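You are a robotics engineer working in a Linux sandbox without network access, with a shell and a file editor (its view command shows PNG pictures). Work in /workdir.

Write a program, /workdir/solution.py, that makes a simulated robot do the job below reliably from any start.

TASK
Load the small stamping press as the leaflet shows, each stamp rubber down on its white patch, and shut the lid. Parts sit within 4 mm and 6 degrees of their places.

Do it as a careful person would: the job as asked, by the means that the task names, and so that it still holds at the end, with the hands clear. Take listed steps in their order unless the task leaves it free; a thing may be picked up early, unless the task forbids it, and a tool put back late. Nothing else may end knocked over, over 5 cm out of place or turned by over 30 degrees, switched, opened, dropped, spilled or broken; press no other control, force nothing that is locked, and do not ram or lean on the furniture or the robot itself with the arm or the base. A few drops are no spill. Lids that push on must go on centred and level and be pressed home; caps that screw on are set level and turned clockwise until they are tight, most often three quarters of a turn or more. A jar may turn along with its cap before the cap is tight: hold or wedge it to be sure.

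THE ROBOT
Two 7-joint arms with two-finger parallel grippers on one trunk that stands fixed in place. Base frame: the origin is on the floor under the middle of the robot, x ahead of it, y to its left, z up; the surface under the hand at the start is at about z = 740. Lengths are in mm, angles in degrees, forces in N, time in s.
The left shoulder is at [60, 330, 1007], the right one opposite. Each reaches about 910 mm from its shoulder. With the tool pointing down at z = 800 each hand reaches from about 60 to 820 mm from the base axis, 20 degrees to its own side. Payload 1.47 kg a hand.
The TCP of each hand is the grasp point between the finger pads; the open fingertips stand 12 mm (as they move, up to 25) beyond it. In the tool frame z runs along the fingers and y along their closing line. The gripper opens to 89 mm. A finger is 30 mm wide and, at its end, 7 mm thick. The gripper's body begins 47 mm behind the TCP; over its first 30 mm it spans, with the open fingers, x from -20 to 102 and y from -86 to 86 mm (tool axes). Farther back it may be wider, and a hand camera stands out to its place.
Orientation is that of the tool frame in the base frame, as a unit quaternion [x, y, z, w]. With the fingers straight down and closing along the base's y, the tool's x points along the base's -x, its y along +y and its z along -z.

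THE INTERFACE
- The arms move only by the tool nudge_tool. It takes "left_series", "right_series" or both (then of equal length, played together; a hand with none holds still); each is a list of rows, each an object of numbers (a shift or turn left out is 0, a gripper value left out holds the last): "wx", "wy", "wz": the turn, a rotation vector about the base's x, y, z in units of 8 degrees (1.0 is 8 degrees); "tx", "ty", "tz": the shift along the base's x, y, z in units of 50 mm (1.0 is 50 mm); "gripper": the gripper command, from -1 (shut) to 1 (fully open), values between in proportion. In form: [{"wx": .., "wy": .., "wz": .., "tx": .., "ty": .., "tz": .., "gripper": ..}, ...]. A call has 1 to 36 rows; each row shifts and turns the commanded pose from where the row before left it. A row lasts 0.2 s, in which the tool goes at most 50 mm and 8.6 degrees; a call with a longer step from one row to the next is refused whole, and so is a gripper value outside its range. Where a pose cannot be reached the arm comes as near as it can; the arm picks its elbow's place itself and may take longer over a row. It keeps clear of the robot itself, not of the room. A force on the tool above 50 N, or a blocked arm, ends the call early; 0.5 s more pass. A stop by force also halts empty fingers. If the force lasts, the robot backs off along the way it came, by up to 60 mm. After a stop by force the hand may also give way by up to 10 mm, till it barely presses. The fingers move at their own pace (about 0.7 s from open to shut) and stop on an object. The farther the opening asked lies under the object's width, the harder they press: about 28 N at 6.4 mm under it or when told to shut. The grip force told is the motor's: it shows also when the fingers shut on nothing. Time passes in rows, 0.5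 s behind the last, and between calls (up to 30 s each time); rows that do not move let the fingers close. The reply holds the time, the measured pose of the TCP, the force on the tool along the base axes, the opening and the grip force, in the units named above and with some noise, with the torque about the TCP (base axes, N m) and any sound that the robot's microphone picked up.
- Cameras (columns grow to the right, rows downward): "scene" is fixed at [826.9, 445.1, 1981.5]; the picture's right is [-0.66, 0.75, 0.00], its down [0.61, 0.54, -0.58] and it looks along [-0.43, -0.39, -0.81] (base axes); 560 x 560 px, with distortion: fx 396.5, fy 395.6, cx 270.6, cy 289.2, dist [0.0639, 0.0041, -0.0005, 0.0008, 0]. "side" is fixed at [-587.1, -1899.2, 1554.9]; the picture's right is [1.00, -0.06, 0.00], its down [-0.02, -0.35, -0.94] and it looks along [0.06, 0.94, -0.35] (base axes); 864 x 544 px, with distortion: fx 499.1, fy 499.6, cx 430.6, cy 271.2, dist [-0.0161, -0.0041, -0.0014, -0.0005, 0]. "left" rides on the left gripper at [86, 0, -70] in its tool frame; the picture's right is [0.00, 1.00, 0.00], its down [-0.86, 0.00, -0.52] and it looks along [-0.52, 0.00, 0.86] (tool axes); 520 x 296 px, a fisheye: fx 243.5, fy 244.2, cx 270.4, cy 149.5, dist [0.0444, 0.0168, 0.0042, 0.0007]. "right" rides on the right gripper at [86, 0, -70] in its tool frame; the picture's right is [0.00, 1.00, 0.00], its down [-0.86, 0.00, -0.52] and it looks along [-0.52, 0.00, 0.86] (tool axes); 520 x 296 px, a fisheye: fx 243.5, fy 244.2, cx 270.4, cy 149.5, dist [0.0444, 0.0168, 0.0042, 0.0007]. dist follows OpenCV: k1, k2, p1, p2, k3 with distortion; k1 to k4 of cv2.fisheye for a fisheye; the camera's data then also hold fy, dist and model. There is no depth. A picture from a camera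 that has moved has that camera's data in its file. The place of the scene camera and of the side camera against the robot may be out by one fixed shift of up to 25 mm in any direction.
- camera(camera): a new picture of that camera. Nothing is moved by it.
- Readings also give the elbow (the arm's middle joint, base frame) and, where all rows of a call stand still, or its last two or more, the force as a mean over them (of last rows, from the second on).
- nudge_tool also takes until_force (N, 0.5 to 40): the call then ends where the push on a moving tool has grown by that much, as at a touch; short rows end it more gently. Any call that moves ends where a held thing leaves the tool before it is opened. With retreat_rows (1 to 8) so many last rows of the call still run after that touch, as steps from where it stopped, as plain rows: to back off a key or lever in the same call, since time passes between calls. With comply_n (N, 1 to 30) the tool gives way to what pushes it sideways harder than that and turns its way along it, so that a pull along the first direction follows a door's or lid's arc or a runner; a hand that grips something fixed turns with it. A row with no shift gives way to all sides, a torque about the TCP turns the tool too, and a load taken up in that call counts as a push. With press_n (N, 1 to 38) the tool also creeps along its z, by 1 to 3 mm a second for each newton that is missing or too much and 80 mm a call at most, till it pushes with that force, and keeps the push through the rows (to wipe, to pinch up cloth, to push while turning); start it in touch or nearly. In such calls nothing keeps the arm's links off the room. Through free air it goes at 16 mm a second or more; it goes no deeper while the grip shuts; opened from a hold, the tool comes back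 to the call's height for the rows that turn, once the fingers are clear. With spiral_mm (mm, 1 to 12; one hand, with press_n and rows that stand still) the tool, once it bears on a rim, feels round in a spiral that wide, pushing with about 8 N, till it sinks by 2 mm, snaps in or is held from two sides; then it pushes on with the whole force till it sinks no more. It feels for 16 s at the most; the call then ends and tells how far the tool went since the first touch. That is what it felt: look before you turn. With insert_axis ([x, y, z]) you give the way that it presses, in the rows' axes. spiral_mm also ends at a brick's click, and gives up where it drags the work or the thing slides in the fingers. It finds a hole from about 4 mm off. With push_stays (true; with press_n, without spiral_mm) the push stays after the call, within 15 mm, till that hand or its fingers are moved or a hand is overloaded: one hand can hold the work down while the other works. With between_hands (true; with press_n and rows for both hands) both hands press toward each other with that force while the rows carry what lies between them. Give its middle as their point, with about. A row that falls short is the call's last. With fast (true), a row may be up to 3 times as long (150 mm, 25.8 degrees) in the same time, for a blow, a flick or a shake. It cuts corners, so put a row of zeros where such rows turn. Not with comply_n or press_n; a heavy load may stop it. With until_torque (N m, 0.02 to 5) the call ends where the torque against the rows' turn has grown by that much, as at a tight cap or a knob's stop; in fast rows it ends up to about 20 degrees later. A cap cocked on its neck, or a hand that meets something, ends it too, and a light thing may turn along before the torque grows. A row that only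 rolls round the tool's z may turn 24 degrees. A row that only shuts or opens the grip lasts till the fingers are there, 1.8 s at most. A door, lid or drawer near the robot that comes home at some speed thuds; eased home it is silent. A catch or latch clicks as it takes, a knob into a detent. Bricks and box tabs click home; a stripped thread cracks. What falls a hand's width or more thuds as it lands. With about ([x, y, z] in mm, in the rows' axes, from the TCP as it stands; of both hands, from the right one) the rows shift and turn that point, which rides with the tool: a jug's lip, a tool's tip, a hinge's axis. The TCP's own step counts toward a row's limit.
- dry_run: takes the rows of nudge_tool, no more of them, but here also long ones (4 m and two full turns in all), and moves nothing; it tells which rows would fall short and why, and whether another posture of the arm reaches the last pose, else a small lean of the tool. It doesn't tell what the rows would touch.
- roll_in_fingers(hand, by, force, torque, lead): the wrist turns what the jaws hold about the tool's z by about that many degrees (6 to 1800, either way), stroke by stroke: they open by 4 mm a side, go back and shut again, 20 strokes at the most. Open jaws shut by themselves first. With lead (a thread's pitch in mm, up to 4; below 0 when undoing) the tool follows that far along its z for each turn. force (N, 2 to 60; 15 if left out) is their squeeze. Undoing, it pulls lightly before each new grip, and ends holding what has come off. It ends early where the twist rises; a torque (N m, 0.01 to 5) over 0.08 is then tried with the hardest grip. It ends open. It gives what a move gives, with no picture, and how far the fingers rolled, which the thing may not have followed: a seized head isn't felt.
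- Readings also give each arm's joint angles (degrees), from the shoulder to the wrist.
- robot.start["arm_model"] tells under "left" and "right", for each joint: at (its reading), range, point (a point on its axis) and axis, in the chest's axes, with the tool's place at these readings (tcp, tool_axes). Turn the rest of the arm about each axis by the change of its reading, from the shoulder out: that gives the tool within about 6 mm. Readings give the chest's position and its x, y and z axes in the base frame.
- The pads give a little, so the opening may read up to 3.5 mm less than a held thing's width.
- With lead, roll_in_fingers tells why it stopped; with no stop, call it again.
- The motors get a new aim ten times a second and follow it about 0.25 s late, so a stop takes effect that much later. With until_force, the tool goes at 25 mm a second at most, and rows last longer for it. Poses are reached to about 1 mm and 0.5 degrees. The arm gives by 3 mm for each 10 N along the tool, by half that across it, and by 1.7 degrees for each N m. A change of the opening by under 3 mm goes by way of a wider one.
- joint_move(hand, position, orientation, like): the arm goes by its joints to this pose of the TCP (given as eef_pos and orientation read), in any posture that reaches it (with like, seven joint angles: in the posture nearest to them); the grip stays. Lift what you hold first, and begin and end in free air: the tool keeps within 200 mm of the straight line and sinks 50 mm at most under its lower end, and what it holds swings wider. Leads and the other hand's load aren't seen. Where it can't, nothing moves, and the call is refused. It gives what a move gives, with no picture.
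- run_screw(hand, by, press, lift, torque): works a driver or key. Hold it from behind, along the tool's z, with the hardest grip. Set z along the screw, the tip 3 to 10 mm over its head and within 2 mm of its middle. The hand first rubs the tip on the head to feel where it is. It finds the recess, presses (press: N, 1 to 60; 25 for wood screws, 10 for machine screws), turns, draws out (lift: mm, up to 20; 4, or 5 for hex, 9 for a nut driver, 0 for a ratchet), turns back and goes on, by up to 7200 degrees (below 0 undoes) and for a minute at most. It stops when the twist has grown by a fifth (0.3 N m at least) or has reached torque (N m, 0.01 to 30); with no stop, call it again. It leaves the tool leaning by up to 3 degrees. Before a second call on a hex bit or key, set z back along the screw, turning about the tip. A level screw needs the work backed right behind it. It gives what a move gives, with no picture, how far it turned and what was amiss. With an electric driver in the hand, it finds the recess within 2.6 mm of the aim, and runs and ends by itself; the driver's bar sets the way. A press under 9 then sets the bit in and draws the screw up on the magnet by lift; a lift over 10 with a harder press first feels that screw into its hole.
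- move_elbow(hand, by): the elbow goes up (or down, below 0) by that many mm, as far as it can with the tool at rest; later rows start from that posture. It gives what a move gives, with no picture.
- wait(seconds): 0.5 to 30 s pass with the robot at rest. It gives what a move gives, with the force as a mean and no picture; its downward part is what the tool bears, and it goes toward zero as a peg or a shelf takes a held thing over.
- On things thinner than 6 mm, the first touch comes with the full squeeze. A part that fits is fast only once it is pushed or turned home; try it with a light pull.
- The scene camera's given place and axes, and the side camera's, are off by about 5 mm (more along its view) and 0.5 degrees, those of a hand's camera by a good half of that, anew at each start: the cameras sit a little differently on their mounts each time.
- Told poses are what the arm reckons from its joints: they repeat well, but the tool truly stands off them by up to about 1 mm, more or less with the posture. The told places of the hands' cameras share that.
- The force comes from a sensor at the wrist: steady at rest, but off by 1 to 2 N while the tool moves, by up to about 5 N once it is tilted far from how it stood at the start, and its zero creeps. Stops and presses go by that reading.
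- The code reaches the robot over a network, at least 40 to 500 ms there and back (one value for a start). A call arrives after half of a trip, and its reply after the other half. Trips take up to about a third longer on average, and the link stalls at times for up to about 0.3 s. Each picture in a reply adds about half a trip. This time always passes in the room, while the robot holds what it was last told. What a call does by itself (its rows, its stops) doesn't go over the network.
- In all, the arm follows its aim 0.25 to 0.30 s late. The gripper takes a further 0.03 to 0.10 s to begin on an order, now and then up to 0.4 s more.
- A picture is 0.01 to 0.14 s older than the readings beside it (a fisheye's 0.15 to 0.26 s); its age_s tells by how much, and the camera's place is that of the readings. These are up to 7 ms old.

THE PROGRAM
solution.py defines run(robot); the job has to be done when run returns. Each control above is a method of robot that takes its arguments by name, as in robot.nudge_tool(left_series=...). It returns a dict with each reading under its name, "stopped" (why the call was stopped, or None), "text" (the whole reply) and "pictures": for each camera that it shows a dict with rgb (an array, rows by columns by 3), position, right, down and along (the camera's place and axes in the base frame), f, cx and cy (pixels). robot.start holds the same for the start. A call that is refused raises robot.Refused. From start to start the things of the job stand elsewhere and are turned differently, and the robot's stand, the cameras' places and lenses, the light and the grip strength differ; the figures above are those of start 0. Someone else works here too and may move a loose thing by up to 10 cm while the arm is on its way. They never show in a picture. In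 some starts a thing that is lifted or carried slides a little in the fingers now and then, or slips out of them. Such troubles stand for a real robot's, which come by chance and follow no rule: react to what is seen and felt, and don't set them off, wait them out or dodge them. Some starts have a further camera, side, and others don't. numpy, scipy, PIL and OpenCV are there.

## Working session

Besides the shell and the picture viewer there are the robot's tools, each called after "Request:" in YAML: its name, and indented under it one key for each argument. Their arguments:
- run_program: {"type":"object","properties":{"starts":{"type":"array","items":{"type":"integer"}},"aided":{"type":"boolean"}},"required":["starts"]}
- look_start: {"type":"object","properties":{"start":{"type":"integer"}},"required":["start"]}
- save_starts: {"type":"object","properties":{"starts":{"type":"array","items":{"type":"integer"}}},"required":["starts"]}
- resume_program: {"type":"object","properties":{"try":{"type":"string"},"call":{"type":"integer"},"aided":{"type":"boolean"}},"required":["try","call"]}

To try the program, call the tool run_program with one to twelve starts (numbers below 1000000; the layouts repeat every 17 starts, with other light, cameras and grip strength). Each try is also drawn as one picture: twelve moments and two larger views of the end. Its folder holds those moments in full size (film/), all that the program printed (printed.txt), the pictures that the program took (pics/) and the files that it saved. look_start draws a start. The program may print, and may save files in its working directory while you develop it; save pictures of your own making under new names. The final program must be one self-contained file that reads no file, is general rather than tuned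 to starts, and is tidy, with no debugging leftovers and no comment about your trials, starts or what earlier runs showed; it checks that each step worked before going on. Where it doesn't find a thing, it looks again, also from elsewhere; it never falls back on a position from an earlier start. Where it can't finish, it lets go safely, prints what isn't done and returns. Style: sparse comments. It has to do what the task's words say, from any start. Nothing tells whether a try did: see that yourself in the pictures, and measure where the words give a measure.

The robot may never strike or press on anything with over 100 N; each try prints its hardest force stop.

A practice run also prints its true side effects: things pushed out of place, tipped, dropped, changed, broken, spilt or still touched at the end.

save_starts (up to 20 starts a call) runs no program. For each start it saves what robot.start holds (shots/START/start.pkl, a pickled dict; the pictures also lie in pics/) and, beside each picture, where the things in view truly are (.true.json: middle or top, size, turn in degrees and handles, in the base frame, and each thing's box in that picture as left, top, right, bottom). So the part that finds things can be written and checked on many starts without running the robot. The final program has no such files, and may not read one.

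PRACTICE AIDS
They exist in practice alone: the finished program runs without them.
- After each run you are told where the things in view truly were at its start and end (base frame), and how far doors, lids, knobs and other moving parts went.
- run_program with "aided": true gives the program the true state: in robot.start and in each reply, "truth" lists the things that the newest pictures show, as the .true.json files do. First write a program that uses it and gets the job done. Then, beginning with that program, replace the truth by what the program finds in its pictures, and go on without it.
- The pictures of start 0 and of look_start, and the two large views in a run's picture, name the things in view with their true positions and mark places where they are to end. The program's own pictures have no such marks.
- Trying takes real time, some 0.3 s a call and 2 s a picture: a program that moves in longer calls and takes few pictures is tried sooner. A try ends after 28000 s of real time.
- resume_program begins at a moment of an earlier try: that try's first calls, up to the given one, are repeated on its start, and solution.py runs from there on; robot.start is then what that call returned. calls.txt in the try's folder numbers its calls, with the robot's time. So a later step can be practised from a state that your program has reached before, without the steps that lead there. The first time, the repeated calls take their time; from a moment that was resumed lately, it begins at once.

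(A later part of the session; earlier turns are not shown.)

Request:
run_program:
  starts: [249,252,259,260,261,262,263,264,265,266,267,268]
  aided: true

```text
start 249: the program ran to its end; ended at 1259 s after 680 calls; force stops 0; side effects: none; picture: runs/071_start249/film.png
truly, at the start (base frame, mm): small stamping press middle [587.0, -175.0, 749.0], turned 165.0 degrees; daisy rubber stamp middle [695.0, 312.0, 752.0], turned 90.0 degrees; butterfly rubber stamp middle [695.0, 248.0, 752.0], turned 90.0 degrees; star rubber stamp middle [696.0, 184.0, 752.0], turned 90.0 degrees; leaf rubber stamp middle [628.0, 320.0, 752.0], turned 90.0 degrees; heart rubber stamp middle [627.0, 272.0, 752.0], turned 90.0 degrees; greeting rubber stamp middle [628.0, 198.0, 752.0], turned 90.0 degrees; teal magnet middle [493.0, 320.0, 752.0], turned 131.0 degrees; teal magnet middle [452.0, 63.0, 744.0], turned 148.0 degrees; teal magnet middle [643.0, 127.0, 748.0], turned 57.0 degrees; teal magnet middle [766.0, 303.0, 744.0], turned -90.0 degrees; lilac card panel middle [616.0, -370.0, 803.0], turned -98.0 degrees; magnetic grid sheet middle [610.0, -410.0, 820.0], turned -98.0 degrees; thick foam pad middle [605.0, -449.0, 820.0], turned 82.0 degrees; sheet holder middle [610.0, -410.0, 756.0], turned -98.0 degrees; small press lid middle [404.0, -126.0, 760.0], turned to 178.0 degrees (shut 0.0, open 178.0)
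truly, at the end (base frame, mm): small stamping press middle [587.0, -175.0, 749.0], turned 165.0 degrees; daisy rubber stamp middle [621.0, -209.0, 754.0], turned -15.0 degrees; butterfly rubber stamp middle [570.0, -208.0, 754.0], turned -30.0 degrees; star rubber stamp middle [580.0, -161.0, 754.0], turned -14.0 degrees; leaf rubber stamp middle [650.0, -156.0, 754.0], turned 5.0 degrees; heart rubber stamp middle [616.0, -148.0, 754.0], turned -15.0 degrees; greeting rubber stamp middle [625.0, -107.0, 754.0], turned -15.0 degrees; teal magnet middle [561.0, -239.0, 753.0], turned 164.0 degrees; teal magnet middle [564.0, -102.0, 753.0], turned 75.0 degrees; teal magnet middle [539.0, -189.0, 753.0], turned 75.0 degrees; teal magnet middle [614.0, -254.0, 753.0], turned -16.0 degrees; lilac card panel middle [612.0, -163.0, 750.0], turned 165.0 degrees; magnetic grid sheet middle [590.0, -176.0, 749.0], turned 164.0 degrees; thick foam pad middle [590.0, -176.0, 746.0], turned 165.0 degrees; small press lid middle [591.0, -176.0, 761.0], turned to -0.2 degrees (shut 0.0, open 178.0); sheet holder middle [610.0, -410.0, 756.0], turned -98.0 degrees
truly, parts that move: small press lid turns from 0 (shut) to 178 (open) degrees: 178 at the start, -0.3 to 178 on the way, -0.2 at the end
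The press is loaded and shut.
fo0.4 gr0.4 li0.7 te0.4 te0.6 te1.2 te1.2 st1.4 bu1.1 da1.6 gr1.2 le1.8 he1.8 lid[-0.2] 889lost 892miss 1091lost 1094miss

start 252: the program ran to its end; ended at 1547 s after 835 calls; force stops 0; side effects: none; picture: runs/071_start252/film.png
truly, at the start (base frame, mm): small stamping press middle [517.0, -57.0, 749.0], turned 106.0 degrees; daisy rubber stamp middle [695.0, 362.0, 752.0], turned 90.0 degrees; butterfly rubber stamp middle [695.0, 298.0, 752.0], turned 90.0 degrees; star rubber stamp middle [697.0, 234.0, 752.0], turned 90.0 degrees; leaf rubber stamp middle [628.0, 370.0, 752.0], turned 90.0 degrees; heart rubber stamp middle [628.0, 322.0, 752.0], turned 90.0 degrees; greeting rubber stamp middle [628.0, 248.0, 752.0], turned 90.0 degrees; teal magnet middle [432.0, 222.0, 744.0], turned 161.0 degrees; teal magnet middle [757.0, 315.0, 744.0], turned -126.0 degrees; teal magnet middle [552.0, 287.0, 752.0], turned -168.0 degrees; teal magnet middle [489.0, 284.0, 752.0], turned 50.0 degrees; lilac card panel middle [578.0, -277.0, 803.0], turned -90.0 degrees; magnetic grid sheet middle [578.0, -317.0, 820.0], turned -90.0 degrees; thick foam pad middle [578.0, -357.0, 820.0], turned 90.0 degrees; small press lid middle [464.0, 125.0, 760.0], turned to 178.0 degrees (shut 0.0, open 178.0); sheet holder middle [578.0, -317.0, 756.0], turned -90.0 degrees
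truly, at the end (base frame, mm): small stamping press middle [519.0, -56.0, 749.0], turned 106.0 degrees; daisy rubber stamp middle [507.0, -103.0, 754.0], turned -74.0 degrees; butterfly rubber stamp middle [481.0, -58.0, 754.0], turned -89.0 degrees; star rubber stamp middle [528.0, -43.0, 754.0], turned -74.0 degrees; leaf rubber stamp middle [566.0, -100.0, 754.0], turned -54.0 degrees; heart rubber stamp middle [557.0, -68.0, 754.0], turned -74.0 degrees; greeting rubber stamp middle [596.0, -53.0, 754.0], turned -74.0 degrees; teal magnet middle [568.0, 2.0, 753.0], turned -165.0 degrees; teal magnet middle [481.0, -22.0, 754.0], turned -164.0 degrees; teal magnet middle [450.0, -67.0, 753.0], turned 106.0 degrees; teal magnet middle [464.0, -119.0, 753.0], turned 106.0 degrees; lilac card panel middle [542.0, -71.0, 750.0], turned 106.0 degrees; magnetic grid sheet middle [520.0, -58.0, 749.0], turned 106.0 degrees; thick foam pad middle [520.0, -60.0, 746.0], turned 106.0 degrees; small press lid middle [520.0, -60.0, 761.0], turned to -0.2 degrees (shut 0.0, open 178.0); sheet holder middle [578.0, -317.0, 756.0], turned -90.0 degrees
truly, parts that move: small press lid turns from 0 (shut) to 178 (open) degrees: 178 at the start, -0.2 to 178 on the way, -0.2 at the end
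The press is loaded and shut.
fo0.6 gr1.4 li0.9 te1.8 te0.6 te1.7/t6 te1.3 st0.8 bu0.5 da1.3 gr2.1 le1.8 he1.2 lid[-0.2] 311slid 521miss 690miss

start 259: the program ran to its end; ended at 901 s after 565 calls; force stops 0; side effects: none; picture: runs/071_start259/film.png
truly, at the start (base frame, mm): small stamping press middle [579.0, -95.0, 749.0], turned 160.0 degrees; daisy rubber stamp middle [745.0, 262.0, 752.0], turned 90.0 degrees; butterfly rubber stamp middle [745.0, 198.0, 752.0], turned 90.0 degrees; star rubber stamp middle [746.0, 134.0, 752.0], turned 90.0 degrees; leaf rubber stamp middle [678.0, 270.0, 752.0], turned 90.0 degrees; heart rubber stamp middle [677.0, 222.0, 752.0], turned 90.0 degrees; greeting rubber stamp middle [678.0, 148.0, 752.0], turned 90.0 degrees; teal magnet middle [490.0, 216.0, 744.0], turned -36.0 degrees; teal magnet middle [818.0, 175.0, 744.0], turned -98.0 degrees; teal magnet middle [596.0, 347.0, 744.0], turned -79.0 degrees; teal magnet middle [520.0, 339.0, 744.0], turned -15.0 degrees; lilac card panel middle [698.0, -392.0, 803.0], turned -96.0 degrees; magnetic grid sheet middle [693.0, -432.0, 820.0], turned -96.0 degrees; thick foam pad middle [689.0, -472.0, 820.0], turned 84.0 degrees; small press lid middle [400.0, -31.0, 760.0], turned to 178.0 degrees (shut 0.0, open 178.0); stamp board middle [660.0, 200.0, 744.0], turned -90.0 degrees
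truly, at the end (base frame, mm): small stamping press middle [579.0, -95.0, 749.0], turned 160.0 degrees; daisy rubber stamp middle [611.0, -132.0, 754.0], turned -20.0 degrees; butterfly rubber stamp middle [559.0, -128.0, 754.0], turned -35.0 degrees; star rubber stamp middle [573.0, -80.0, 754.0], turned -20.0 degrees; leaf rubber stamp middle [643.0, -83.0, 754.0], turned 2.0 degrees; heart rubber stamp middle [611.0, -71.0, 754.0], turned -20.0 degrees; greeting rubber stamp middle [622.0, -30.0, 754.0], turned -20.0 degrees; teal magnet middle [601.0, -177.0, 753.0], turned -20.0 degrees; teal magnet middle [561.0, -22.0, 753.0], turned -110.0 degrees; teal magnet middle [530.0, -107.0, 753.0], turned -110.0 degrees; teal magnet middle [546.0, -159.0, 753.0], turned -20.0 degrees; lilac card panel middle [605.0, -86.0, 750.0], turned 160.0 degrees; magnetic grid sheet middle [582.0, -97.0, 749.0], turned 160.0 degrees; thick foam pad middle [582.0, -97.0, 746.0], turned 160.0 degrees; small press lid middle [583.0, -97.0, 761.0], turned to -0.2 degrees (shut 0.0, open 178.0); press leaflet middle [911.0, -90.0, 873.0], turned -88.0 degrees
truly, parts that move: small press lid turns from 0 (shut) to 178 (open) degrees: 178 at the start, -0.2 to 178 on the way, -0.2 at the end
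The press is loaded and shut.
fo0.9 gr0.9 li0.7 te1.3 te3.0 te1.1 te0.6 st1.2 bu0.7 da0.8 gr1.1 le1.1 he1.0 lid[-0.2]

start 260: the program ran to its end; ended at 1167 s after 755 calls; force stops 0; side effects: none; picture: runs/071_start260/film.png
truly, at the start (base frame, mm): small stamping press middle [678.0, -73.0, 749.0], turned -90.0 degrees; daisy rubber stamp middle [745.0, 262.0, 752.0], turned 90.0 degrees; butterfly rubber stamp middle [745.0, 198.0, 752.0], turned 90.0 degrees; star rubber stamp middle [746.0, 134.0, 752.0], turned 90.0 degrees; leaf rubber stamp middle [678.0, 270.0, 752.0], turned 90.0 degrees; heart rubber stamp middle [677.0, 222.0, 752.0], turned 90.0 degrees; greeting rubber stamp middle [678.0, 148.0, 752.0], turned 90.0 degrees; teal magnet middle [707.0, 355.0, 744.0], turned -148.0 degrees; teal magnet middle [523.0, 306.0, 744.0], turned -122.0 degrees; teal magnet middle [800.0, 170.0, 746.0], turned -96.0 degrees; teal magnet middle [552.0, 90.0, 751.0], turned 95.0 degrees; lilac card panel middle [639.0, -412.0, 803.0], turned -78.0 degrees; magnetic grid sheet middle [648.0, -451.0, 820.0], turned -78.0 degrees; thick foam pad middle [657.0, -490.0, 820.0], turned 102.0 degrees; small press lid middle [678.0, -262.0, 760.0], turned to 178.0 degrees (shut 0.0, open 178.0); sheet holder middle [648.0, -451.0, 756.0], turned -78.0 degrees
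truly, at the end (base frame, mm): small stamping press middle [678.0, -72.0, 749.0], turned -90.0 degrees; daisy rubber stamp middle [702.0, -30.0, 754.0], turned 90.0 degrees; butterfly rubber stamp middle [715.0, -81.0, 754.0], turned 75.0 degrees; star rubber stamp middle [666.0, -82.0, 754.0], turned 90.0 degrees; leaf rubber stamp middle [644.0, -15.0, 754.0], turned 110.0 degrees; heart rubber stamp middle [644.0, -50.0, 754.0], turned 89.0 degrees; greeting rubber stamp middle [601.0, -53.0, 754.0], turned 89.0 degrees; teal magnet middle [747.0, -26.0, 753.0], turned 90.0 degrees; teal magnet middle [747.0, -80.0, 753.0], turned 90.0 degrees; teal magnet middle [613.0, -115.0, 753.0], turned 180.0 degrees; teal magnet middle [703.0, -115.0, 753.0], turned 180.0 degrees; lilac card panel middle [660.0, -51.0, 750.0], turned -90.0 degrees; magnetic grid sheet middle [678.0, -69.0, 749.0], turned -90.0 degrees; thick foam pad middle [678.0, -70.0, 746.0], turned -90.0 degrees; small press lid middle [678.0, -68.0, 761.0], turned to -0.2 degrees (shut 0.0, open 178.0); press leaflet middle [905.0, -85.0, 873.0], turned -90.0 degrees
truly, parts that move: small press lid turns from 0 (shut) to 178 (open) degrees: 178 at the start, -0.2 to 178 on the way, -0.2 at the end
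The press is loaded and shut.
fo1.5 gr0.5 li0.6 te1.2 te0.3 te2.3 te2.6 st0.9 bu1.0 da1.4 gr1.1 le0.5 he0.7 lid[-0.2] 439miss 498miss

start 261: the program ran to its end; ended at 895 s after 571 calls; force stops 0; side effects: none; picture: runs/071_start261/film.png
truly, at the start (base frame, mm): small stamping press middle [550.0, -2.0, 749.0], turned 92.0 degrees; daisy rubber stamp middle [745.0, 412.0, 752.0], turned 90.0 degrees; butterfly rubber stamp middle [745.0, 348.0, 752.0], turned 90.0 degrees; star rubber stamp middle [747.0, 284.0, 752.0], turned 90.0 degrees; leaf rubber stamp middle [678.0, 420.0, 752.0], turned 90.0 degrees; heart rubber stamp middle [678.0, 372.0, 752.0], turned 90.0 degrees; greeting rubber stamp middle [678.0, 298.0, 752.0], turned 90.0 degrees; teal magnet middle [619.0, 321.0, 752.0], turned -139.0 degrees; teal magnet middle [682.0, 517.0, 744.0], turned -50.0 degrees; teal magnet middle [581.0, 487.0, 744.0], turned 111.0 degrees; teal magnet middle [699.0, 99.0, 744.0], turned 105.0 degrees; lilac card panel middle [611.0, -245.0, 803.0], turned -67.0 degrees; magnetic grid sheet middle [626.0, -282.0, 820.0], turned -67.0 degrees; thick foam pad middle [642.0, -319.0, 820.0], turned 113.0 degrees; small press lid middle [544.0, 188.0, 760.0], turned to 178.0 degrees (shut 0.0, open 178.0); stamp board middle [660.0, 350.0, 744.0], turned -90.0 degrees
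truly, at the end (base frame, mm): small stamping press middle [550.0, -2.0, 749.0], turned 92.0 degrees; daisy rubber stamp middle [526.0, -47.0, 754.0], turned -87.0 degrees; butterfly rubber stamp middle [512.0, 4.0, 754.0], turned -102.0 degrees; star rubber stamp middle [562.0, 9.0, 754.0], turned -87.0 degrees; leaf rubber stamp middle [586.0, -57.0, 754.0], turned -66.0 degrees; heart rubber stamp middle [585.0, -23.0, 754.0], turned -87.0 degrees; greeting rubber stamp middle [626.0, -17.0, 754.0], turned -87.0 degrees; teal magnet middle [521.0, 39.0, 753.0], turned -177.0 degrees; teal magnet middle [611.0, 43.0, 753.0], turned 2.0 degrees; teal magnet middle [479.0, 3.0, 753.0], turned 93.0 degrees; teal magnet middle [482.0, -53.0, 753.0], turned 92.0 degrees; lilac card panel middle [568.0, -22.0, 750.0], turned 92.0 degrees; magnetic grid sheet middle [550.0, -6.0, 749.0], turned 92.0 degrees; thick foam pad middle [549.0, -5.0, 746.0], turned 92.0 degrees; small press lid middle [550.0, -7.0, 761.0], turned to -0.2 degrees (shut 0.0, open 178.0); sheet holder middle [626.0, -282.0, 756.0], turned -67.0 degrees
truly, parts that move: small press lid turns from 0 (shut) to 178 (open) degrees: 178 at the start, -0.2 to 178 on the way, -0.2 at the end; brown carton back bottom flap turns from 90 (shut) to 0 (open) degrees: 0 at the start, 0 to 0 on the way, 0 at the end
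The press is loaded and shut.
fo1.2 gr0.5 li1.1 te1.3 te1.8 te0.8 te1.1 st0.8 bu0.6 da1.6 gr1.6 le0.4 he0.3 lid[-0.2]

start 262: the program ran to its end; ended at 1379 s after 693 calls; force stops 0; side effects: none; picture: runs/071_start262/film.png
truly, at the start (base frame, mm): small stamping press middle [608.0, -35.0, 749.0], turned 171.0 degrees; daisy rubber stamp middle [695.0, 412.0, 752.0], turned 90.0 degrees; butterfly rubber stamp middle [695.0, 348.0, 752.0], turned 90.0 degrees; star rubber stamp middle [696.0, 284.0, 752.0], turned 90.0 degrees; leaf rubber stamp middle [628.0, 420.0, 752.0], turned 90.0 degrees; heart rubber stamp middle [627.0, 372.0, 752.0], turned 90.0 degrees; greeting rubber stamp middle [628.0, 298.0, 752.0], turned 90.0 degrees; teal magnet middle [525.0, 260.0, 752.0], turned -170.0 degrees; teal magnet middle [384.0, 363.0, 744.0], turned -1.0 degrees; teal magnet middle [450.0, 225.0, 744.0], turned 91.0 degrees; teal magnet middle [452.0, 85.0, 744.0], turned 56.0 degrees; lilac card panel middle [598.0, -253.0, 803.0], turned -77.0 degrees; magnetic grid sheet middle [607.0, -292.0, 820.0], turned -77.0 degrees; thick foam pad middle [615.0, -331.0, 820.0], turned 103.0 degrees; small press lid middle [421.0, -5.0, 760.0], turned to 178.0 degrees (shut 0.0, open 178.0); sheet holder middle [607.0, -292.0, 756.0], turned -77.0 degrees
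truly, at the end (base frame, mm): small stamping press middle [608.0, -35.0, 749.0], turned 172.0 degrees; daisy rubber stamp middle [648.0, -66.0, 754.0], turned -8.0 degrees; butterfly rubber stamp middle [594.0, -71.0, 754.0], turned -24.0 degrees; star rubber stamp middle [600.0, -22.0, 754.0], turned -9.0 degrees; leaf rubber stamp middle [669.0, -10.0, 754.0], turned 12.0 degrees; heart rubber stamp middle [636.0, -5.0, 754.0], turned -8.0 degrees; greeting rubber stamp middle [638.0, 37.0, 754.0], turned -8.0 degrees; teal magnet middle [590.0, -102.0, 753.0], turned 171.0 degrees; teal magnet middle [644.0, -110.0, 753.0], turned -8.0 degrees; teal magnet middle [562.0, -56.0, 753.0], turned 82.0 degrees; teal magnet middle [575.0, 33.0, 753.0], turned 82.0 degrees; lilac card panel middle [632.0, -20.0, 750.0], turned 172.0 degrees; magnetic grid sheet middle [611.0, -36.0, 749.0], turned 171.0 degrees; thick foam pad middle [612.0, -36.0, 746.0], turned 172.0 degrees; small press lid middle [613.0, -36.0, 761.0], turned to -0.2 degrees (shut 0.0, open 178.0); press leaflet middle [860.0, 79.0, 873.0], turned -89.0 degrees
truly, parts that move: small press lid turns from 0 (shut) to 178 (open) degrees: 178 at the start, -0.2 to 178 on the way, -0.2 at the end
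The press is loaded and shut.
fo0.7 gr0.7 li0.3 te1.0 te0.6 te1.1 te1.2 st1.1 bu0.8 da1.0 gr0.8 le0.4 he1.1 lid[-0.2] 362slid 985lost 989miss

start 263: the program ran to its end; ended at 1086 s after 592 calls; force stops 0; side effects: none; picture: runs/071_start263/film.png
truly, at the start (base frame, mm): small stamping press middle [524.0, -30.0, 749.0], turned 114.0 degrees; daisy rubber stamp middle [695.0, 362.0, 752.0], turned 90.0 degrees; butterfly rubber stamp middle [695.0, 298.0, 752.0], turned 90.0 degrees; star rubber stamp middle [696.0, 234.0, 752.0], turned 90.0 degrees; leaf rubber stamp middle [628.0, 370.0, 752.0], turned 90.0 degrees; heart rubber stamp middle [627.0, 322.0, 752.0], turned 90.0 degrees; greeting rubber stamp middle [628.0, 248.0, 752.0], turned 90.0 degrees; teal magnet middle [761.0, 440.0, 744.0], turned 138.0 degrees; teal magnet middle [723.0, 46.0, 744.0], turned -56.0 degrees; teal magnet middle [721.0, 110.0, 744.0], turned 83.0 degrees; teal magnet middle [678.0, 143.0, 744.0], turned 109.0 degrees; lilac card panel middle [578.0, -309.0, 803.0], turned -95.0 degrees; magnetic grid sheet middle [574.0, -349.0, 820.0], turned -95.0 degrees; thick foam pad middle [570.0, -389.0, 820.0], turned 85.0 degrees; sheet holder middle [574.0, -349.0, 756.0], turned -95.0 degrees; teal napkin middle [616.0, 562.0, 762.0], its own corners [[526.0, 626.0, 783.0], [540.0, 497.0, 744.0], [699.0, 504.0, 744.0], [674.0, 623.0, 744.0]], 29% lying open
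truly, at the end (base frame, mm): small stamping press middle [524.0, -30.0, 749.0], turned 114.0 degrees; daisy rubber stamp middle [518.0, -80.0, 754.0], turned -66.0 degrees; butterfly rubber stamp middle [486.0, -37.0, 754.0], turned -81.0 degrees; star rubber stamp middle [531.0, -16.0, 754.0], turned -66.0 degrees; leaf rubber stamp middle [577.0, -67.0, 754.0], turned -45.0 degrees; heart rubber stamp middle [564.0, -36.0, 754.0], turned -66.0 degrees; greeting rubber stamp middle [601.0, -16.0, 754.0], turned -66.0 degrees; teal magnet middle [565.0, 34.0, 753.0], turned -156.0 degrees; teal magnet middle [481.0, -3.0, 753.0], turned 24.0 degrees; teal magnet middle [480.0, -102.0, 753.0], turned 114.0 degrees; teal magnet middle [458.0, -52.0, 753.0], turned 114.0 degrees; lilac card panel middle [549.0, -42.0, 750.0], turned 114.0 degrees; magnetic grid sheet middle [524.0, -34.0, 749.0], turned 114.0 degrees; thick foam pad middle [526.0, -34.0, 746.0], turned 114.0 degrees; small press lid middle [526.0, -35.0, 761.0], turned to -0.2 degrees (shut 0.0, open 178.0); press leaflet middle [855.0, 15.0, 873.0], turned -90.0 degrees
truly, parts that move: small press lid turns from 0 (shut) to 178 (open) degrees: 178 at the start, -0.2 to 178 on the way, -0.2 at the end
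The press is loaded and shut.
fo1.0 gr1.7 li0.3 te1.2 te0.3 te1.3 te1.1 st0.6 bu1.6 da2.0 gr0.6 le1.5 he0.6 lid[-0.2]

start 264: the program ran to its end; ended at 907 s after 582 calls; force stops 0; side effects: none; picture: runs/071_start264/film.png
truly, at the start (base frame, mm): small stamping press middle [555.0, 65.0, 749.0], turned -73.0 degrees; daisy rubber stamp middle [745.0, 412.0, 752.0], turned 90.0 degrees; butterfly rubber stamp middle [745.0, 348.0, 752.0], turned 90.0 degrees; star rubber stamp middle [747.0, 284.0, 752.0], turned 90.0 degrees; leaf rubber stamp middle [678.0, 420.0, 752.0], turned 90.0 degrees; heart rubber stamp middle [678.0, 372.0, 752.0], turned 90.0 degrees; greeting rubber stamp middle [678.0, 298.0, 752.0], turned 90.0 degrees; teal magnet middle [444.0, 241.0, 744.0], turned -154.0 degrees; teal magnet middle [684.0, 503.0, 744.0], turned 54.0 degrees; teal magnet middle [831.0, 427.0, 744.0], turned 143.0 degrees; teal magnet middle [530.0, 455.0, 750.0], turned 128.0 degrees; lilac card panel middle [638.0, -250.0, 803.0], turned -89.0 degrees; magnetic grid sheet middle [639.0, -290.0, 820.0], turned 91.0 degrees; thick foam pad middle [640.0, -330.0, 820.0], turned 92.0 degrees; small press lid middle [611.0, -116.0, 760.0], turned to 178.0 degrees (shut 0.0, open 178.0)
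truly, at the end (base frame, mm): small stamping press middle [555.0, 65.0, 749.0], turned -73.0 degrees; daisy rubber stamp middle [565.0, 114.0, 754.0], turned 107.0 degrees; butterfly rubber stamp middle [593.0, 67.0, 754.0], turned 92.0 degrees; star rubber stamp middle [546.0, 52.0, 754.0], turned 108.0 degrees; leaf rubber stamp middle [505.0, 110.0, 754.0], turned 128.0 degrees; heart rubber stamp middle [514.0, 76.0, 754.0], turned 108.0 degrees; greeting rubber stamp middle [476.0, 61.0, 754.0], turned 107.0 degrees; teal magnet middle [506.0, 6.0, 753.0], turned -163.0 degrees; teal magnet middle [623.0, 79.0, 753.0], turned 108.0 degrees; teal magnet middle [607.0, 131.0, 753.0], turned 107.0 degrees; teal magnet middle [593.0, 33.0, 753.0], turned -163.0 degrees; lilac card panel middle [531.0, 80.0, 750.0], turned -73.0 degrees; magnetic grid sheet middle [553.0, 69.0, 749.0], turned -73.0 degrees; thick foam pad middle [553.0, 68.0, 746.0], turned -73.0 degrees; small press lid middle [553.0, 70.0, 761.0], turned to -0.2 degrees (shut 0.0, open 178.0); stamp board middle [660.0, 350.0, 744.0], turned -90.0 degrees
truly, parts that move: small press lid turns from 0 (shut) to 178 (open) degrees: 178 at the start, -0.2 to 178 on the way, -0.2 at the end
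The press is loaded and shut.
fo1.0 gr1.2 li0.5 te0.4 te0.8 te0.5 te1.4 st0.4 bu1.5 da0.7 gr0.5 le1.3 he1.6 lid[-0.2] 469miss

start 265: the program ran to its end; ended at 1312 s after 741 calls; force stops 0; side effects: none; picture: runs/071_start265/film.png
truly, at the start (base frame, mm): small stamping press middle [406.0, 0.0, 749.0], turned 79.0 degrees; daisy rubber stamp middle [695.0, 412.0, 752.0], turned 90.0 degrees; butterfly rubber stamp middle [695.0, 348.0, 752.0], turned 90.0 degrees; star rubber stamp middle [697.0, 284.0, 752.0], turned 90.0 degrees; leaf rubber stamp middle [628.0, 420.0, 752.0], turned 90.0 degrees; heart rubber stamp middle [628.0, 372.0, 752.0], turned 90.0 degrees; greeting rubber stamp middle [628.0, 298.0, 752.0], turned 90.0 degrees; teal magnet middle [446.0, 205.0, 744.0], turned -30.0 degrees; teal magnet middle [756.0, 360.0, 744.0], turned -135.0 degrees; teal magnet middle [460.0, 282.0, 744.0], turned -84.0 degrees; teal magnet middle [384.0, 310.0, 744.0], turned 97.0 degrees; lilac card panel middle [579.0, -231.0, 803.0], turned -114.0 degrees; magnetic grid sheet middle [562.0, -268.0, 820.0], turned -114.0 degrees; thick foam pad middle [546.0, -304.0, 820.0], turned 66.0 degrees; small press lid middle [441.0, 187.0, 760.0], turned to 178.0 degrees (shut 0.0, open 178.0); stamp board middle [610.0, 350.0, 744.0], turned -90.0 degrees
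truly, at the end (base frame, mm): small stamping press middle [406.0, 1.0, 749.0], turned 80.0 degrees; daisy rubber stamp middle [374.0, -38.0, 754.0], turned -100.0 degrees; butterfly rubber stamp middle [370.0, 15.0, 754.0], turned -115.0 degrees; star rubber stamp middle [420.0, 8.0, 754.0], turned -100.0 degrees; leaf rubber stamp middle [428.0, -61.0, 754.0], turned -79.0 degrees; heart rubber stamp middle [435.0, -27.0, 754.0], turned -100.0 degrees; greeting rubber stamp middle [477.0, -32.0, 754.0], turned -100.0 degrees; teal magnet middle [387.0, 47.0, 753.0], turned -10.0 degrees; teal magnet middle [329.0, -34.0, 753.0], turned -100.0 degrees; teal magnet middle [473.0, 31.0, 753.0], turned -10.0 degrees; teal magnet middle [339.0, 21.0, 753.0], turned 80.0 degrees; lilac card panel middle [419.0, -23.0, 750.0], turned 80.0 degrees; magnetic grid sheet middle [405.0, -2.0, 749.0], turned 80.0 degrees; thick foam pad middle [405.0, -2.0, 746.0], turned 80.0 degrees; small press lid middle [405.0, -4.0, 761.0], turned to -0.2 degrees (shut 0.0, open 178.0); sheet holder middle [562.0, -268.0, 756.0], turned -114.0 degrees
truly, parts that move: small press lid turns from 0 (shut) to 178 (open) degrees: 178 at the start, -0.2 to 178 on the way, -0.2 at the end
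The press is loaded and shut.
fo0.6 gr0.6 li1.1 te1.0 te1.0 te0.8 te2.2 st0.6 bu0.7 da0.8 gr1.4 le1.8 he1.0 lid[-0.2] 443miss

start 266: the program ran to its end; ended at 1176 s after 633 calls; force stops 0; side effects: none; picture: runs/071_start266/film.png
truly, at the start (base frame, mm): small stamping press middle [587.0, -175.0, 749.0], turned 165.0 degrees; daisy rubber stamp middle [695.0, 312.0, 752.0], turned 90.0 degrees; butterfly rubber stamp middle [695.0, 248.0, 752.0], turned 90.0 degrees; star rubber stamp middle [697.0, 184.0, 752.0], turned 90.0 degrees; leaf rubber stamp middle [628.0, 320.0, 752.0], turned 90.0 degrees; heart rubber stamp middle [628.0, 272.0, 752.0], turned 90.0 degrees; greeting rubber stamp middle [628.0, 198.0, 752.0], turned 90.0 degrees; teal magnet middle [493.0, 320.0, 752.0], turned 131.0 degrees; teal magnet middle [453.0, 63.0, 744.0], turned 148.0 degrees; teal magnet middle [643.0, 127.0, 748.0], turned 57.0 degrees; teal magnet middle [766.0, 303.0, 744.0], turned -90.0 degrees; lilac card panel middle [616.0, -370.0, 803.0], turned -98.0 degrees; magnetic grid sheet middle [610.0, -410.0, 820.0], turned -98.0 degrees; thick foam pad middle [605.0, -450.0, 820.0], turned 82.0 degrees; sheet holder middle [610.0, -410.0, 756.0], turned -98.0 degrees; purple napkin middle [623.0, -585.0, 764.0], its own corners [[561.0, -517.0, 744.0], [557.0, -631.0, 744.0], [682.0, -626.0, 744.0], [646.0, -558.0, 788.0]], 30% lying open
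truly, at the end (base frame, mm): small stamping press middle [587.0, -175.0, 749.0], turned 165.0 degrees; daisy rubber stamp middle [623.0, -208.0, 754.0], turned -14.0 degrees; butterfly rubber stamp middle [571.0, -210.0, 754.0], turned -29.0 degrees; star rubber stamp middle [581.0, -161.0, 754.0], turned -14.0 degrees; leaf rubber stamp middle [651.0, -157.0, 754.0], turned 6.0 degrees; heart rubber stamp middle [617.0, -148.0, 754.0], turned -14.0 degrees; greeting rubber stamp middle [624.0, -106.0, 754.0], turned -14.0 degrees; teal magnet middle [562.0, -241.0, 753.0], turned 165.0 degrees; teal magnet middle [563.0, -105.0, 753.0], turned 76.0 degrees; teal magnet middle [539.0, -192.0, 753.0], turned 76.0 degrees; teal magnet middle [615.0, -255.0, 753.0], turned -15.0 degrees; lilac card panel middle [613.0, -164.0, 750.0], turned 165.0 degrees; magnetic grid sheet middle [590.0, -177.0, 749.0], turned 165.0 degrees; thick foam pad middle [591.0, -177.0, 746.0], turned 165.0 degrees; small press lid middle [592.0, -177.0, 761.0], turned to -0.2 degrees (shut 0.0, open 178.0); sheet holder middle [610.0, -410.0, 756.0], turned -98.0 degrees
truly, parts that move: small press lid turns from 0 (shut) to 178 (open) degrees: 178 at the start, -0.3 to 178 on the way, -0.2 at the end
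The press is loaded and shut.
fo1.3 gr1.2 li1.2 te1.3 te1.2 te1.7 te1.5 st0.9 bu1.5 da1.6 gr1.0 le0.8 he0.7 lid[-0.2]

start 267: the program ran to its end; ended at 1048 s after 646 calls; force stops 0; side effects: none; picture: runs/071_start267/film.png
truly, at the start (base frame, mm): small stamping press middle [604.0, -25.0, 749.0], turned 148.0 degrees; daisy rubber stamp middle [745.0, 362.0, 752.0], turned 90.0 degrees; butterfly rubber stamp middle [745.0, 298.0, 752.0], turned 90.0 degrees; star rubber stamp middle [747.0, 234.0, 752.0], turned 90.0 degrees; leaf rubber stamp middle [678.0, 370.0, 752.0], turned 90.0 degrees; heart rubber stamp middle [678.0, 322.0, 752.0], turned 90.0 degrees; greeting rubber stamp middle [678.0, 248.0, 752.0], turned 90.0 degrees; teal magnet middle [685.0, 167.0, 744.0], turned -113.0 degrees; teal magnet middle [825.0, 398.0, 744.0], turned 10.0 degrees; teal magnet middle [524.0, 368.0, 749.0], turned -140.0 degrees; teal magnet middle [395.0, 282.0, 744.0], turned -171.0 degrees; lilac card panel middle [666.0, -291.0, 803.0], turned -81.0 degrees; magnetic grid sheet middle [672.0, -331.0, 820.0], turned -81.0 degrees; thick foam pad middle [678.0, -370.0, 820.0], turned 99.0 degrees; small press lid middle [443.0, 76.0, 760.0], turned to 178.0 degrees (shut 0.0, open 178.0); sheet holder middle [672.0, -331.0, 756.0], turned -81.0 degrees
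truly, at the end (base frame, mm): small stamping press middle [603.0, -25.0, 749.0], turned 148.0 degrees; daisy rubber stamp middle [627.0, -69.0, 754.0], turned -32.0 degrees; butterfly rubber stamp middle [578.0, -51.0, 754.0], turned -46.0 degrees; star rubber stamp middle [602.0, -9.0, 754.0], turned -32.0 degrees; leaf rubber stamp middle [669.0, -25.0, 754.0], turned -11.0 degrees; heart rubber stamp middle [640.0, -7.0, 754.0], turned -31.0 degrees; greeting rubber stamp middle [658.0, 29.0, 754.0], turned -31.0 degrees; teal magnet middle [606.0, -109.0, 753.0], turned -31.0 degrees; teal magnet middle [553.0, -27.0, 753.0], turned 59.0 degrees; teal magnet middle [560.0, -79.0, 753.0], turned 148.0 degrees; teal magnet middle [601.0, 50.0, 753.0], turned -121.0 degrees; lilac card panel middle [631.0, -21.0, 750.0], turned 148.0 degrees; magnetic grid sheet middle [606.0, -27.0, 749.0], turned 148.0 degrees; thick foam pad middle [606.0, -27.0, 746.0], turned 148.0 degrees; small press lid middle [607.0, -27.0, 761.0], turned to -0.2 degrees (shut 0.0, open 178.0); press leaflet middle [908.0, -41.0, 873.0], turned -88.0 degrees
truly, parts that move: small press lid turns from 0 (shut) to 178 (open) degrees: 178 at the start, -0.3 to 178 on the way, -0.2 at the end
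The press is loaded and shut.
fo0.2 gr0.2 li0.2 te1.1 te0.8 te1.1 te0.5 st0.7 bu2.1 da0.5 gr1.8 le1.1 he0.7 lid[-0.2] 473miss 496miss 510miss

start 268: the program ran to its end; ended at 1274 s after 680 calls; force stops 0; side effects: none; picture: runs/071_start268/film.png
truly, at the start (base frame, mm): small stamping press middle [589.0, -37.0, 749.0], turned 122.0 degrees; daisy rubber stamp middle [695.0, 362.0, 752.0], turned 90.0 degrees; butterfly rubber stamp middle [695.0, 298.0, 752.0], turned 90.0 degrees; star rubber stamp middle [697.0, 234.0, 752.0], turned 90.0 degrees; leaf rubber stamp middle [628.0, 370.0, 752.0], turned 90.0 degrees; heart rubber stamp middle [628.0, 322.0, 752.0], turned 90.0 degrees; greeting rubber stamp middle [628.0, 248.0, 752.0], turned 90.0 degrees; teal magnet middle [706.0, 423.0, 746.0], turned -171.0 degrees; teal magnet middle [385.0, 241.0, 744.0], turned -19.0 degrees; teal magnet middle [475.0, 304.0, 744.0], turned -86.0 degrees; teal magnet middle [606.0, 445.0, 744.0], turned 50.0 degrees; lilac card panel middle [646.0, -294.0, 803.0], turned -102.0 degrees; magnetic grid sheet middle [637.0, -333.0, 820.0], turned -102.0 degrees; thick foam pad middle [628.0, -372.0, 820.0], turned 78.0 degrees; small press lid middle [488.0, 124.0, 760.0], turned to 178.0 degrees (shut 0.0, open 178.0); stamp board middle [610.0, 300.0, 744.0], turned -90.0 degrees
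truly, at the end (base frame, mm): small stamping press middle [589.0, -37.0, 749.0], turned 122.0 degrees; daisy rubber stamp middle [591.0, -87.0, 754.0], turned -57.0 degrees; butterfly rubber stamp middle [553.0, -49.0, 754.0], turned -72.0 degrees; star rubber stamp middle [595.0, -21.0, 754.0], turned -57.0 degrees; leaf rubber stamp middle [648.0, -66.0, 754.0], turned -37.0 degrees; heart rubber stamp middle [630.0, -37.0, 754.0], turned -57.0 degrees; greeting rubber stamp middle [664.0, -12.0, 754.0], turned -58.0 degrees; teal magnet middle [618.0, 31.0, 753.0], turned -147.0 degrees; teal magnet middle [526.0, -66.0, 753.0], turned -58.0 degrees; teal magnet middle [544.0, -15.0, 753.0], turned -148.0 degrees; teal magnet middle [555.0, -114.0, 753.0], turned 122.0 degrees; lilac card panel middle [615.0, -46.0, 750.0], turned 122.0 degrees; magnetic grid sheet middle [591.0, -40.0, 749.0], turned 122.0 degrees; thick foam pad middle [591.0, -39.0, 746.0], turned 122.0 degrees; small press lid middle [591.0, -41.0, 761.0], turned to -0.2 degrees (shut 0.0, open 178.0); press leaflet middle [852.0, 1.0, 873.0], turned -89.0 degrees
truly, parts that move: small press lid turns from 0 (shut) to 178 (open) degrees: 178 at the start, -0.2 to 178 on the way, -0.2 at the end; brown carton left bottom flap turns from 90 (shut) to 0 (open) degrees: 0 at the start, 0 to 0 on the way, 0 at the end; brown carton back bottom flap turns from 90 (shut) to 0 (open) degrees: 0 at the start, 0 to 0 on the way, 0 at the end
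The press is loaded and shut.
fo1.0 gr0.1 li0.8 te1.0 te1.6 te1.3 te2.3 st1.0 bu1.2 da0.6 gr0.8 le1.0 he0.7 lid[-0.2] 643miss 666miss
```

```bash
cd /workdir && n=$(grep -n "teal[^|]*t[3-9]\b" runs/071_start252/trace.txt | head -1 | cut -d: -f1); sed -n "$((n-14)),$((n+6))p" runs/071_start252/trace.txt | cut -c1-330; echo; grep -h " put \| landed " runs/07[01]*/trace.txt | grep " o1[12]\.[0-9]" | grep " put " | sed 's/.*put \[\([^]]*\)\].*/\1/' | awk '{print $3}' | sort -n | awk '{a[NR]=$1} END{print NR,a[1],a[int(NR*.1)],a[int(NR*.5)],a[int(NR*.9)],a[NR-3],a[NR-2],a[NR-1],a[NR]}'; sed -n '/^class Arm/,/^class View/p' dev/p1.py
```

```text
834 tab 0.00 1.0 0.00  l o88.7
834 tab 178.0 0.00 0.00  l o88.7
841 track False 0.99 0.61 -0.08  l o88.7
841 tab 0.00 1.0 0.00  l o88.7
841 tab 178.0 1.0 1.00  l o88.7
850 track False 0.00 0.00 0.00  r o61.6
850 track False 0.00 0.00 0.00  r o61.6
858 tab 1 45 [0.5 0.1 0.8]  r o61.6
874 swing 45.0 None [ 0.1 -2.4 -0.5]  r o48.1 |teal m [-42.2  69.3 753. ] y0 t0 |lilac  [-17. -17. 750.] y0 t0
877 around [528.5 147.8] [('e hea', 0.55, 462.0, -50.0), ('e dai', 0.96, 697.0, 362.0), ('e gre', 0.81, 528.0, 148.0), ('e lea', 0.88, 632.0, 372.0), ('e sta', 0.57, 490.0, -131.0), ('e sta', 0.95, 697.0, 236.0), ('e but', 0.95, 697.0, 300.0), ('e gre', 0.89, 629.0, 250.0), ('e hea', 0.94, 632.0, 324.0), ('e lea', 0.56, 566.0, -
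892 around [451.2 171.4] [('e hea', 0.55, 462.0, -50.0), ('e dai', 0.96, 697.0, 362.0), ('e gre', 0.81, 528.0, 148.0), ('e lea', 0.88, 632.0, 372.0), ('e sta', 0.57, 490.0, -131.0), ('e sta', 0.95, 697.0, 236.0), ('e but', 0.95, 697.0, 300.0), ('e gre', 0.89, 629.0, 250.0), ('e hea', 0.94, 632.0, 324.0), ('e lea', 0.56, 566.0, -
910 inspect a magnet [433.  221.1 743.4] 161 [0. 0. 1.] 1.0  l o88.7
915 refit a magnet 1.0 0.42 0.09  l o20.7
925 down 0.75 12 21 0.00  l o20.7
928 held  l o12.0 |teal m hand[122.4 217.2  14.8] y35 t6 |teal m hand[105.2 269.4  15.4] y-55 t0 |magnet hand[170.5 237.9  20.2] y-55 t0
942 landed [0.3 0.3 1. ]  l o12.0
942 put [0.  0.5 0.2] [0.3 0.3 1. ]  l o12.0 |teal m hand[-1.1 -0.2 24.6] y-0 t1
942 release a magnet 0  l o12.0
953 inspect the greeting stamp None  l o16.7
961 inspect the greeting stamp None  l o16.7
970 inspect the greeting stamp None  l o16.7

116 -1.1 -0.6 0.1 0.9 1.8 2. 2.8 3.1
class Arm:
    def __init__(self, robot, side, state, room):
        self.robot, self.side, self.state, self.room = robot, side, state, room
        chest = Pose(np.array(state["chest position"]), np.array(state["chest axes"]).T)
        self.chain = Chain(state["arm_model"][side], chest)
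        self.aim = self.pose
        self.mount, self.gain = np.zeros(6), np.ones(3)
        self.other = None
        self.settled, self.parked, self.busy, self.loaded = True, False, False, False
        self.rest = Pose(vec(260, 390 if side == "left" else -390, 1080), rot(Z, 180) @ DOWN)
        self.rest_q = next(self.chain.postures(self.rest))

    def _read(self, name):
        return np.array(self.state[f"{self.side}_{name}"], float)

    @property
    def pose(self):
        return Pose(self._read("eef_pos"), Rotation.from_quat(self._read("orientation")).as_matrix())

    @property
    def q(self):
        return self._read("joint angles")

    @property
    def force(self):
        return self._read("ft_force")

    @property
    def opening(self):
        return float(self._read("opening"))

    def _call(self, control, **arguments):
        reply = getattr(self.robot, control)(**arguments)
        self.state.update(reply)
        return reply

    # planning

    def body(self, q=None):
        return self.chain.spheres(self.q if q is None else q, hand_spheres(self.opening))

    def room_for(self, q, hand, beside):
        """The arm's distances from the spheres beside it, from the table and from each thing of the room."""
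        own = self.chain.spheres(q, hand)
        apart = np.linalg.norm(own[:, None, :3] - beside[:, :3], axis=2) - own[:, 3:] - beside[:, 3]
        return vec(apart.min() - 10, (own[:, 2] - own[:, 3]).min() - TABLE,
                   *((box.distance(own[:, :3]) - own[:, 3]).min() for box in self.room.values() if box))

    def plan(self, poses, opening, beside=None):
        """The best first posture for following the poses, as (cost, first joint angles, last ones), or None."""
        if max(np.linalg.norm(pose @ WRIST - self.chain.shoulder) for pose in poses) > 725:
            return None
        if beside is None:
            beside = self.other.body(None if self.other.busy else self.other.rest_q)
        path = [poses[0]]
        for a, b in zip(poses, poses[1:]):
            n = int(max(np.linalg.norm(b.p - a.p) / 80, np.linalg.norm(turn_of(b.R @ a.R.T)) / 40)) + 1
            path += [a.toward(b, (i + 1) / n) for i in range(n)]
        hand, best = hand_spheres(opening), None
        for box in filter(None, self.room.values()):
            spheres = np.r_[hand, finger_spheres(opening) - (0, 0, 0, 5)] if box.top > TABLE + 40 else hand
            if (box.distance(np.array([pose @ spheres[:, :3] for pose in path])) - spheres[:, 3]).min() < 5:
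                return None
        for first in self.chain.postures(poses[0]):
            q, slack, room = first, 90.0, 90.0
            for pose in path:
                q = self.chain.inverse(pose, q)
                if q is None:
                    break
                slack, room = min(slack, self.chain.slack(q)), min(room, *self.room_for(q, hand, beside))
                if slack < 4 or room < 5:
                    break
            else:
                cost = abs(first[2]) / 40 + max(0, 22 - slack) / 5 + max(0, 25 - room) / 10
                if best is None or cost < best[0]:
                    best = cost, first, q
            if best is not None and best[0] <= abs(first[2]) / 40 + 0.5:
                break
        return best

    def _way_is_free(self, way, hand):
        def lowest(q):
            spheres = self.chain.spheres(q, hand)
            return (spheres[:, 2] - spheres[:, 3]).min()

        beside, ends = self.other.body(), (way[0], way[-1])
        least = np.min([self.room_for(q, hand, beside) - 2 for q in ends], 0).clip(max=15)
        for a, b in zip(way, way[1:]):
            floor = min(TABLE + 45, lowest(a) - 2, lowest(b) - 2)
            for share in np.linspace(0, 1, int(np.abs(b - a).max() / 6) + 3)[1:]:
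                q = a + share * (b - a)
                if lowest(q) < floor or (self.room_for(q, hand, beside) < least).any():
                    return False
        return True

    def _raised(self, q, rise):
        tool = self.chain.forward(q)[0]
        out = (tool.p - self.chain.shoulder) * (1, 1, 0)
        raised = self.chain.inverse(tool + (Z * rise - unit(out) * 0.6 * rise * (np.linalg.norm(out) > 480)), q)
        return raised if raised is not None and self.chain.slack(raised) > 1 else None

    def _ways(self, q):
        """Lists of postures to pass through on the way to q, the simplest first."""
        for rises in sorted(itertools.product((0, 50, 120, 200), repeat=2), key=sum):
            vias = [self._raised(end, rise) for end, rise in zip((self.q, q), rises) if rise]
            if all(via is not None for via in vias):
                yield vias
        lifts = [via for via in (self._raised(end, 50) for end in (self.q, q)) if via is not None]
        noise = np.random.default_rng(0)
        for i in range(120):
            via = self.q + noise.uniform(0.2, 0.8) * (q - self.q) + noise.normal(0, 10 + i / 4, 7)
            if self.chain.slack(via) > 8:
                yield [via]
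                yield lifts[:1] + [via] + lifts[1:]

    # moving

    def travel(self, goal, q, load=()):
        """Goes through free air to the goal, in the posture q. The load is given as spheres in the tool frame."""
        if goal is not self.rest and not self.other.busy:
            self.other.park()
        hand = np.vstack([hand_spheres(self.opening), finger_spheres(self.opening), *load])
        for vias in self._ways(q):
            if self._way_is_free([self.q] + vias + [q], hand):
                try:
                    for via in vias:
                        self._joint_move(self.chain.forward(via)[0], via)
                    self._joint_move(goal, q)
                    return
                except self.robot.Refused:
                    continue
        raise Trouble(f"the {self.side} arm finds no free way")

    def park(self):
        if not self.parked:
            self.travel(self.rest, self.rest_q)
            self.parked = True

    def _joint_move(self, goal, q):
        for _ in range(2):
            reply = self._call("joint_move", hand=self.side, position=goal.p.tolist(),
                               orientation=Rotation.from_matrix(goal.R).as_quat().tolist(), like=q.tolist())
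            if not emptied(reply):
                break
        self.aim, self.settled, self.parked = self.pose if reply["stopped"] else goal, False, False
        if reply["stopped"]:
            raise Trouble(f"the {self.side} arm was stopped on its way: {reply['stopped']}")

    def reach(self, *choices):
        """Goes to the first of the poses that can be reached and opens the fingers out of the camera's way."""
        for goal in choices:
            plan = self.plan([goal], 89)
            if plan is not None:
                self.travel(goal, plan[1])
                if self.opening < 85:
                    self.grip(89)
                return True
        return False

    def follow(self, *poses, speed=150.0, guard=None):
        """Moves the tool straight through the poses. Returns why it was stopped, or None."""
        rows = []
        for a, b in zip((self.aim,) + poses, poses):
            count = max(np.linalg.norm(b.p - a.p) / (0.2 * speed), np.linalg.norm(turn_of(b.R @ a.R.T)) / 8)
            rows += rows_between(a, b, int(count) + 1)
        extra = {} if guard is None else {"until_force": guard}
        self.settled = self.parked = False
        for i in range(0, len(rows), 36):
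            reply = self._call("nudge_tool", **{f"{self.side}_series": rows[i:i + 36]}, **extra)
            if reply["stopped"]:
                self.aim = self.pose
                if emptied(reply) and not self.loaded and len(poses) == 1:
                    return self.follow(*poses, speed=speed, guard=guard)
                return reply["stopped"]
        self.aim = poses[-1] if np.linalg.norm(poses[-1].p - self.pose.p) < 4 else self.pose
        return None

    def wipe(self, goal, force):
        """Keeps pressing down with that force on the way to the goal."""
        count = min(int(np.abs(self.aim.gap(goal)).max() / 1.5) + 1, 24)
        rows = rows_between(self.aim, self.aim, 8) + rows_between(self.aim, goal, count) + rows_between(goal, goal, 4)
        self._call("nudge_tool", **{f"{self.side}_series": rows}, press_n=force, insert_axis=[0, 0, -1])
        self.aim = self.pose

    def trim(self, goal, within=0.5):
        """Takes out what the last move left over."""
        for _ in range(3):
            now = self.pose
            turn = goal.R @ now.R.T
            if np.linalg.norm(goal.p - now.p) < within and np.linalg.norm(turn_of(turn)) < 0.3:
                break
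            self.follow(Pose(self.aim.p + 0.8 * (goal.p - now.p), rot(turn_of(turn), 0.8) @ self.aim.R), speed=30)
            self.aim = goal

    def touch(self, shift, speed=6.0, force=2.0):
        """Feels its way along the shift. Returns how far it got before a touch, or None."""
        start = self.aim
        return (self.pose.p - start.p) @ unit(shift) if self.follow(start + shift, speed=speed, guard=force) else None

    def grip(self, opening):
        self._call("nudge_tool", **{f"{self.side}_series": [{"gripper": float(np.clip(opening / 44.5 - 1, -1, 1))}]})
        return self.opening

    def let_go(self):
        """Sets down whatever is held and rises."""
        if self.loaded:
            self.touch(Z * (TABLE - self.aim.p[2]), speed=25, force=3)
            self.grip(self.opening + 8)
        self.loaded = self.busy = False
        if self.aim.p[2] < TABLE + 150:
            self.follow(self.aim + Z * 60, speed=25, guard=8)

    def look(self):
        if not self.settled:
            self._call("wait", seconds=0.5)
            self.settled = True
        picture = self._call("camera", camera=self.side)["pictures"][self.side]
        return View(picture, self, self.pose, self.opening)


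# ---------------------------------------------------------------- pictures

class View:
```

```bash
cd /workdir && awk '$1>=400 && $1<800' runs/071_start252/trace.txt | grep -v "around\| tab " | cut -c1-250 | tail -42
```

```text
460 refit a magnet 0.98 0.48 -0.55  l o20.7
467 down 1.1 12 21 0.00  l o20.7
469 held  l o12.0
476 track False 0.95 0.38 0.03  l o12.0
476 hover True  l o12.0 |teal m hand[-1.2  0.3 24.9] y0 t1
485 landed [ 0.1  0.4 -0.1]  l o12.0
488 put [-0.5  0.2  0.7] [-1.  -0.2 -0.2]  l o12.0 |teal m hand[-1.5  0.2 25.4] y-0 t1
488 release a magnet 0  l o12.0
494 track False 1.00 0.45 -0.21  l o17.3
494 refit a magnet 1.0 0.34 -0.45  l o17.3
494 sits a magnet 1.0 0.24 0.00 -0.36 
503 inspect a magnet [757.9 315.1 743.8] -126 [-0. -0.  1.] 1.0  l o17.3
513 refit a magnet 1.0 0.60 -0.02  l o21.3
519 down 6.9 12 21 0.00  l o20.7
521 miss the fingers got no hold of a magnet 
530 inspect a magnet [757.6 315.5 744.2] -126 [-0. -0.  1.] 1.0  l o21.3
538 refit a magnet 1.0 0.41 0.24  l o17.3
545 down -0.00 12 17 2.5  l o16.7
547 held  l o12.0 |star r hand[-97.9  -1.6 -32.3] y36 t180 |heart  hand[ -71.7 -109.3  -16.9] y36 t180
564 landed [-0.2  0.5 -0.1]  l o12.0
564 put [-0.3 -0.  -0. ] [-0.2  0.5 -0.1]  l o12.0 |teal m hand[-13.2  -0.6  25.3] y0 t0
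564 release a magnet 0  l o12.0
574 inspect a magnet [425.1 284.6 743. ] -126 [0. 0. 1.] 1.0  l o16.7
579 refit a magnet 1.0 0.35 0.14  l o20.7
586 down 0.96 12 21 0.00  l o20.7
588 held  l o12.0 |teal m hand[-1.3 -0.2 24.2] y-1 t0
595 track False 0.99 0.42 0.02  l o12.0
595 hover True  l o12.0 |teal m hand[-0.6 -0.1 24.4] y-0 t0
604 landed [ 0.   0.3 -0.5]  l o12.0
606 put [-0.7  0.1  0.7] [ 0.1  0.4 -0.4]  l o12.0 |teal m hand[ 0.4 -0.6 24.4] y-0 t0 |teal m hand[-43.5  32.4  25.6] y90 t0 |teal m hand[-42.   88.1  25.6] y90 t0 |magnet hand[27.9 44.8 29.2] y90 t0 |thick  hand[28.6 46.1 32.2] y90 t0
606 release a magnet 0  l o12.0
612 track False 0.98 0.36 0.19  l o17.3
612 refit a magnet 1.0 1.3 0.23  l o17.3
612 sits a magnet 1.1 0.19 0.00 -0.51 
667 inspect a magnet None  l o88.7
674 inspect a magnet None  l o88.7
683 inspect a magnet [442.7 210.8 780.8] -162 [ 0.1 -0.   1. ] 0.74  l o88.7
690 refit a magnet 0.00 0.00 0.00  l o20.7
690 miss a magnet is no longer there 
696 inspect a magnet None  l o20.7
703 inspect a magnet None  l o20.7
712 inspect a magnet None  l o20.7
```

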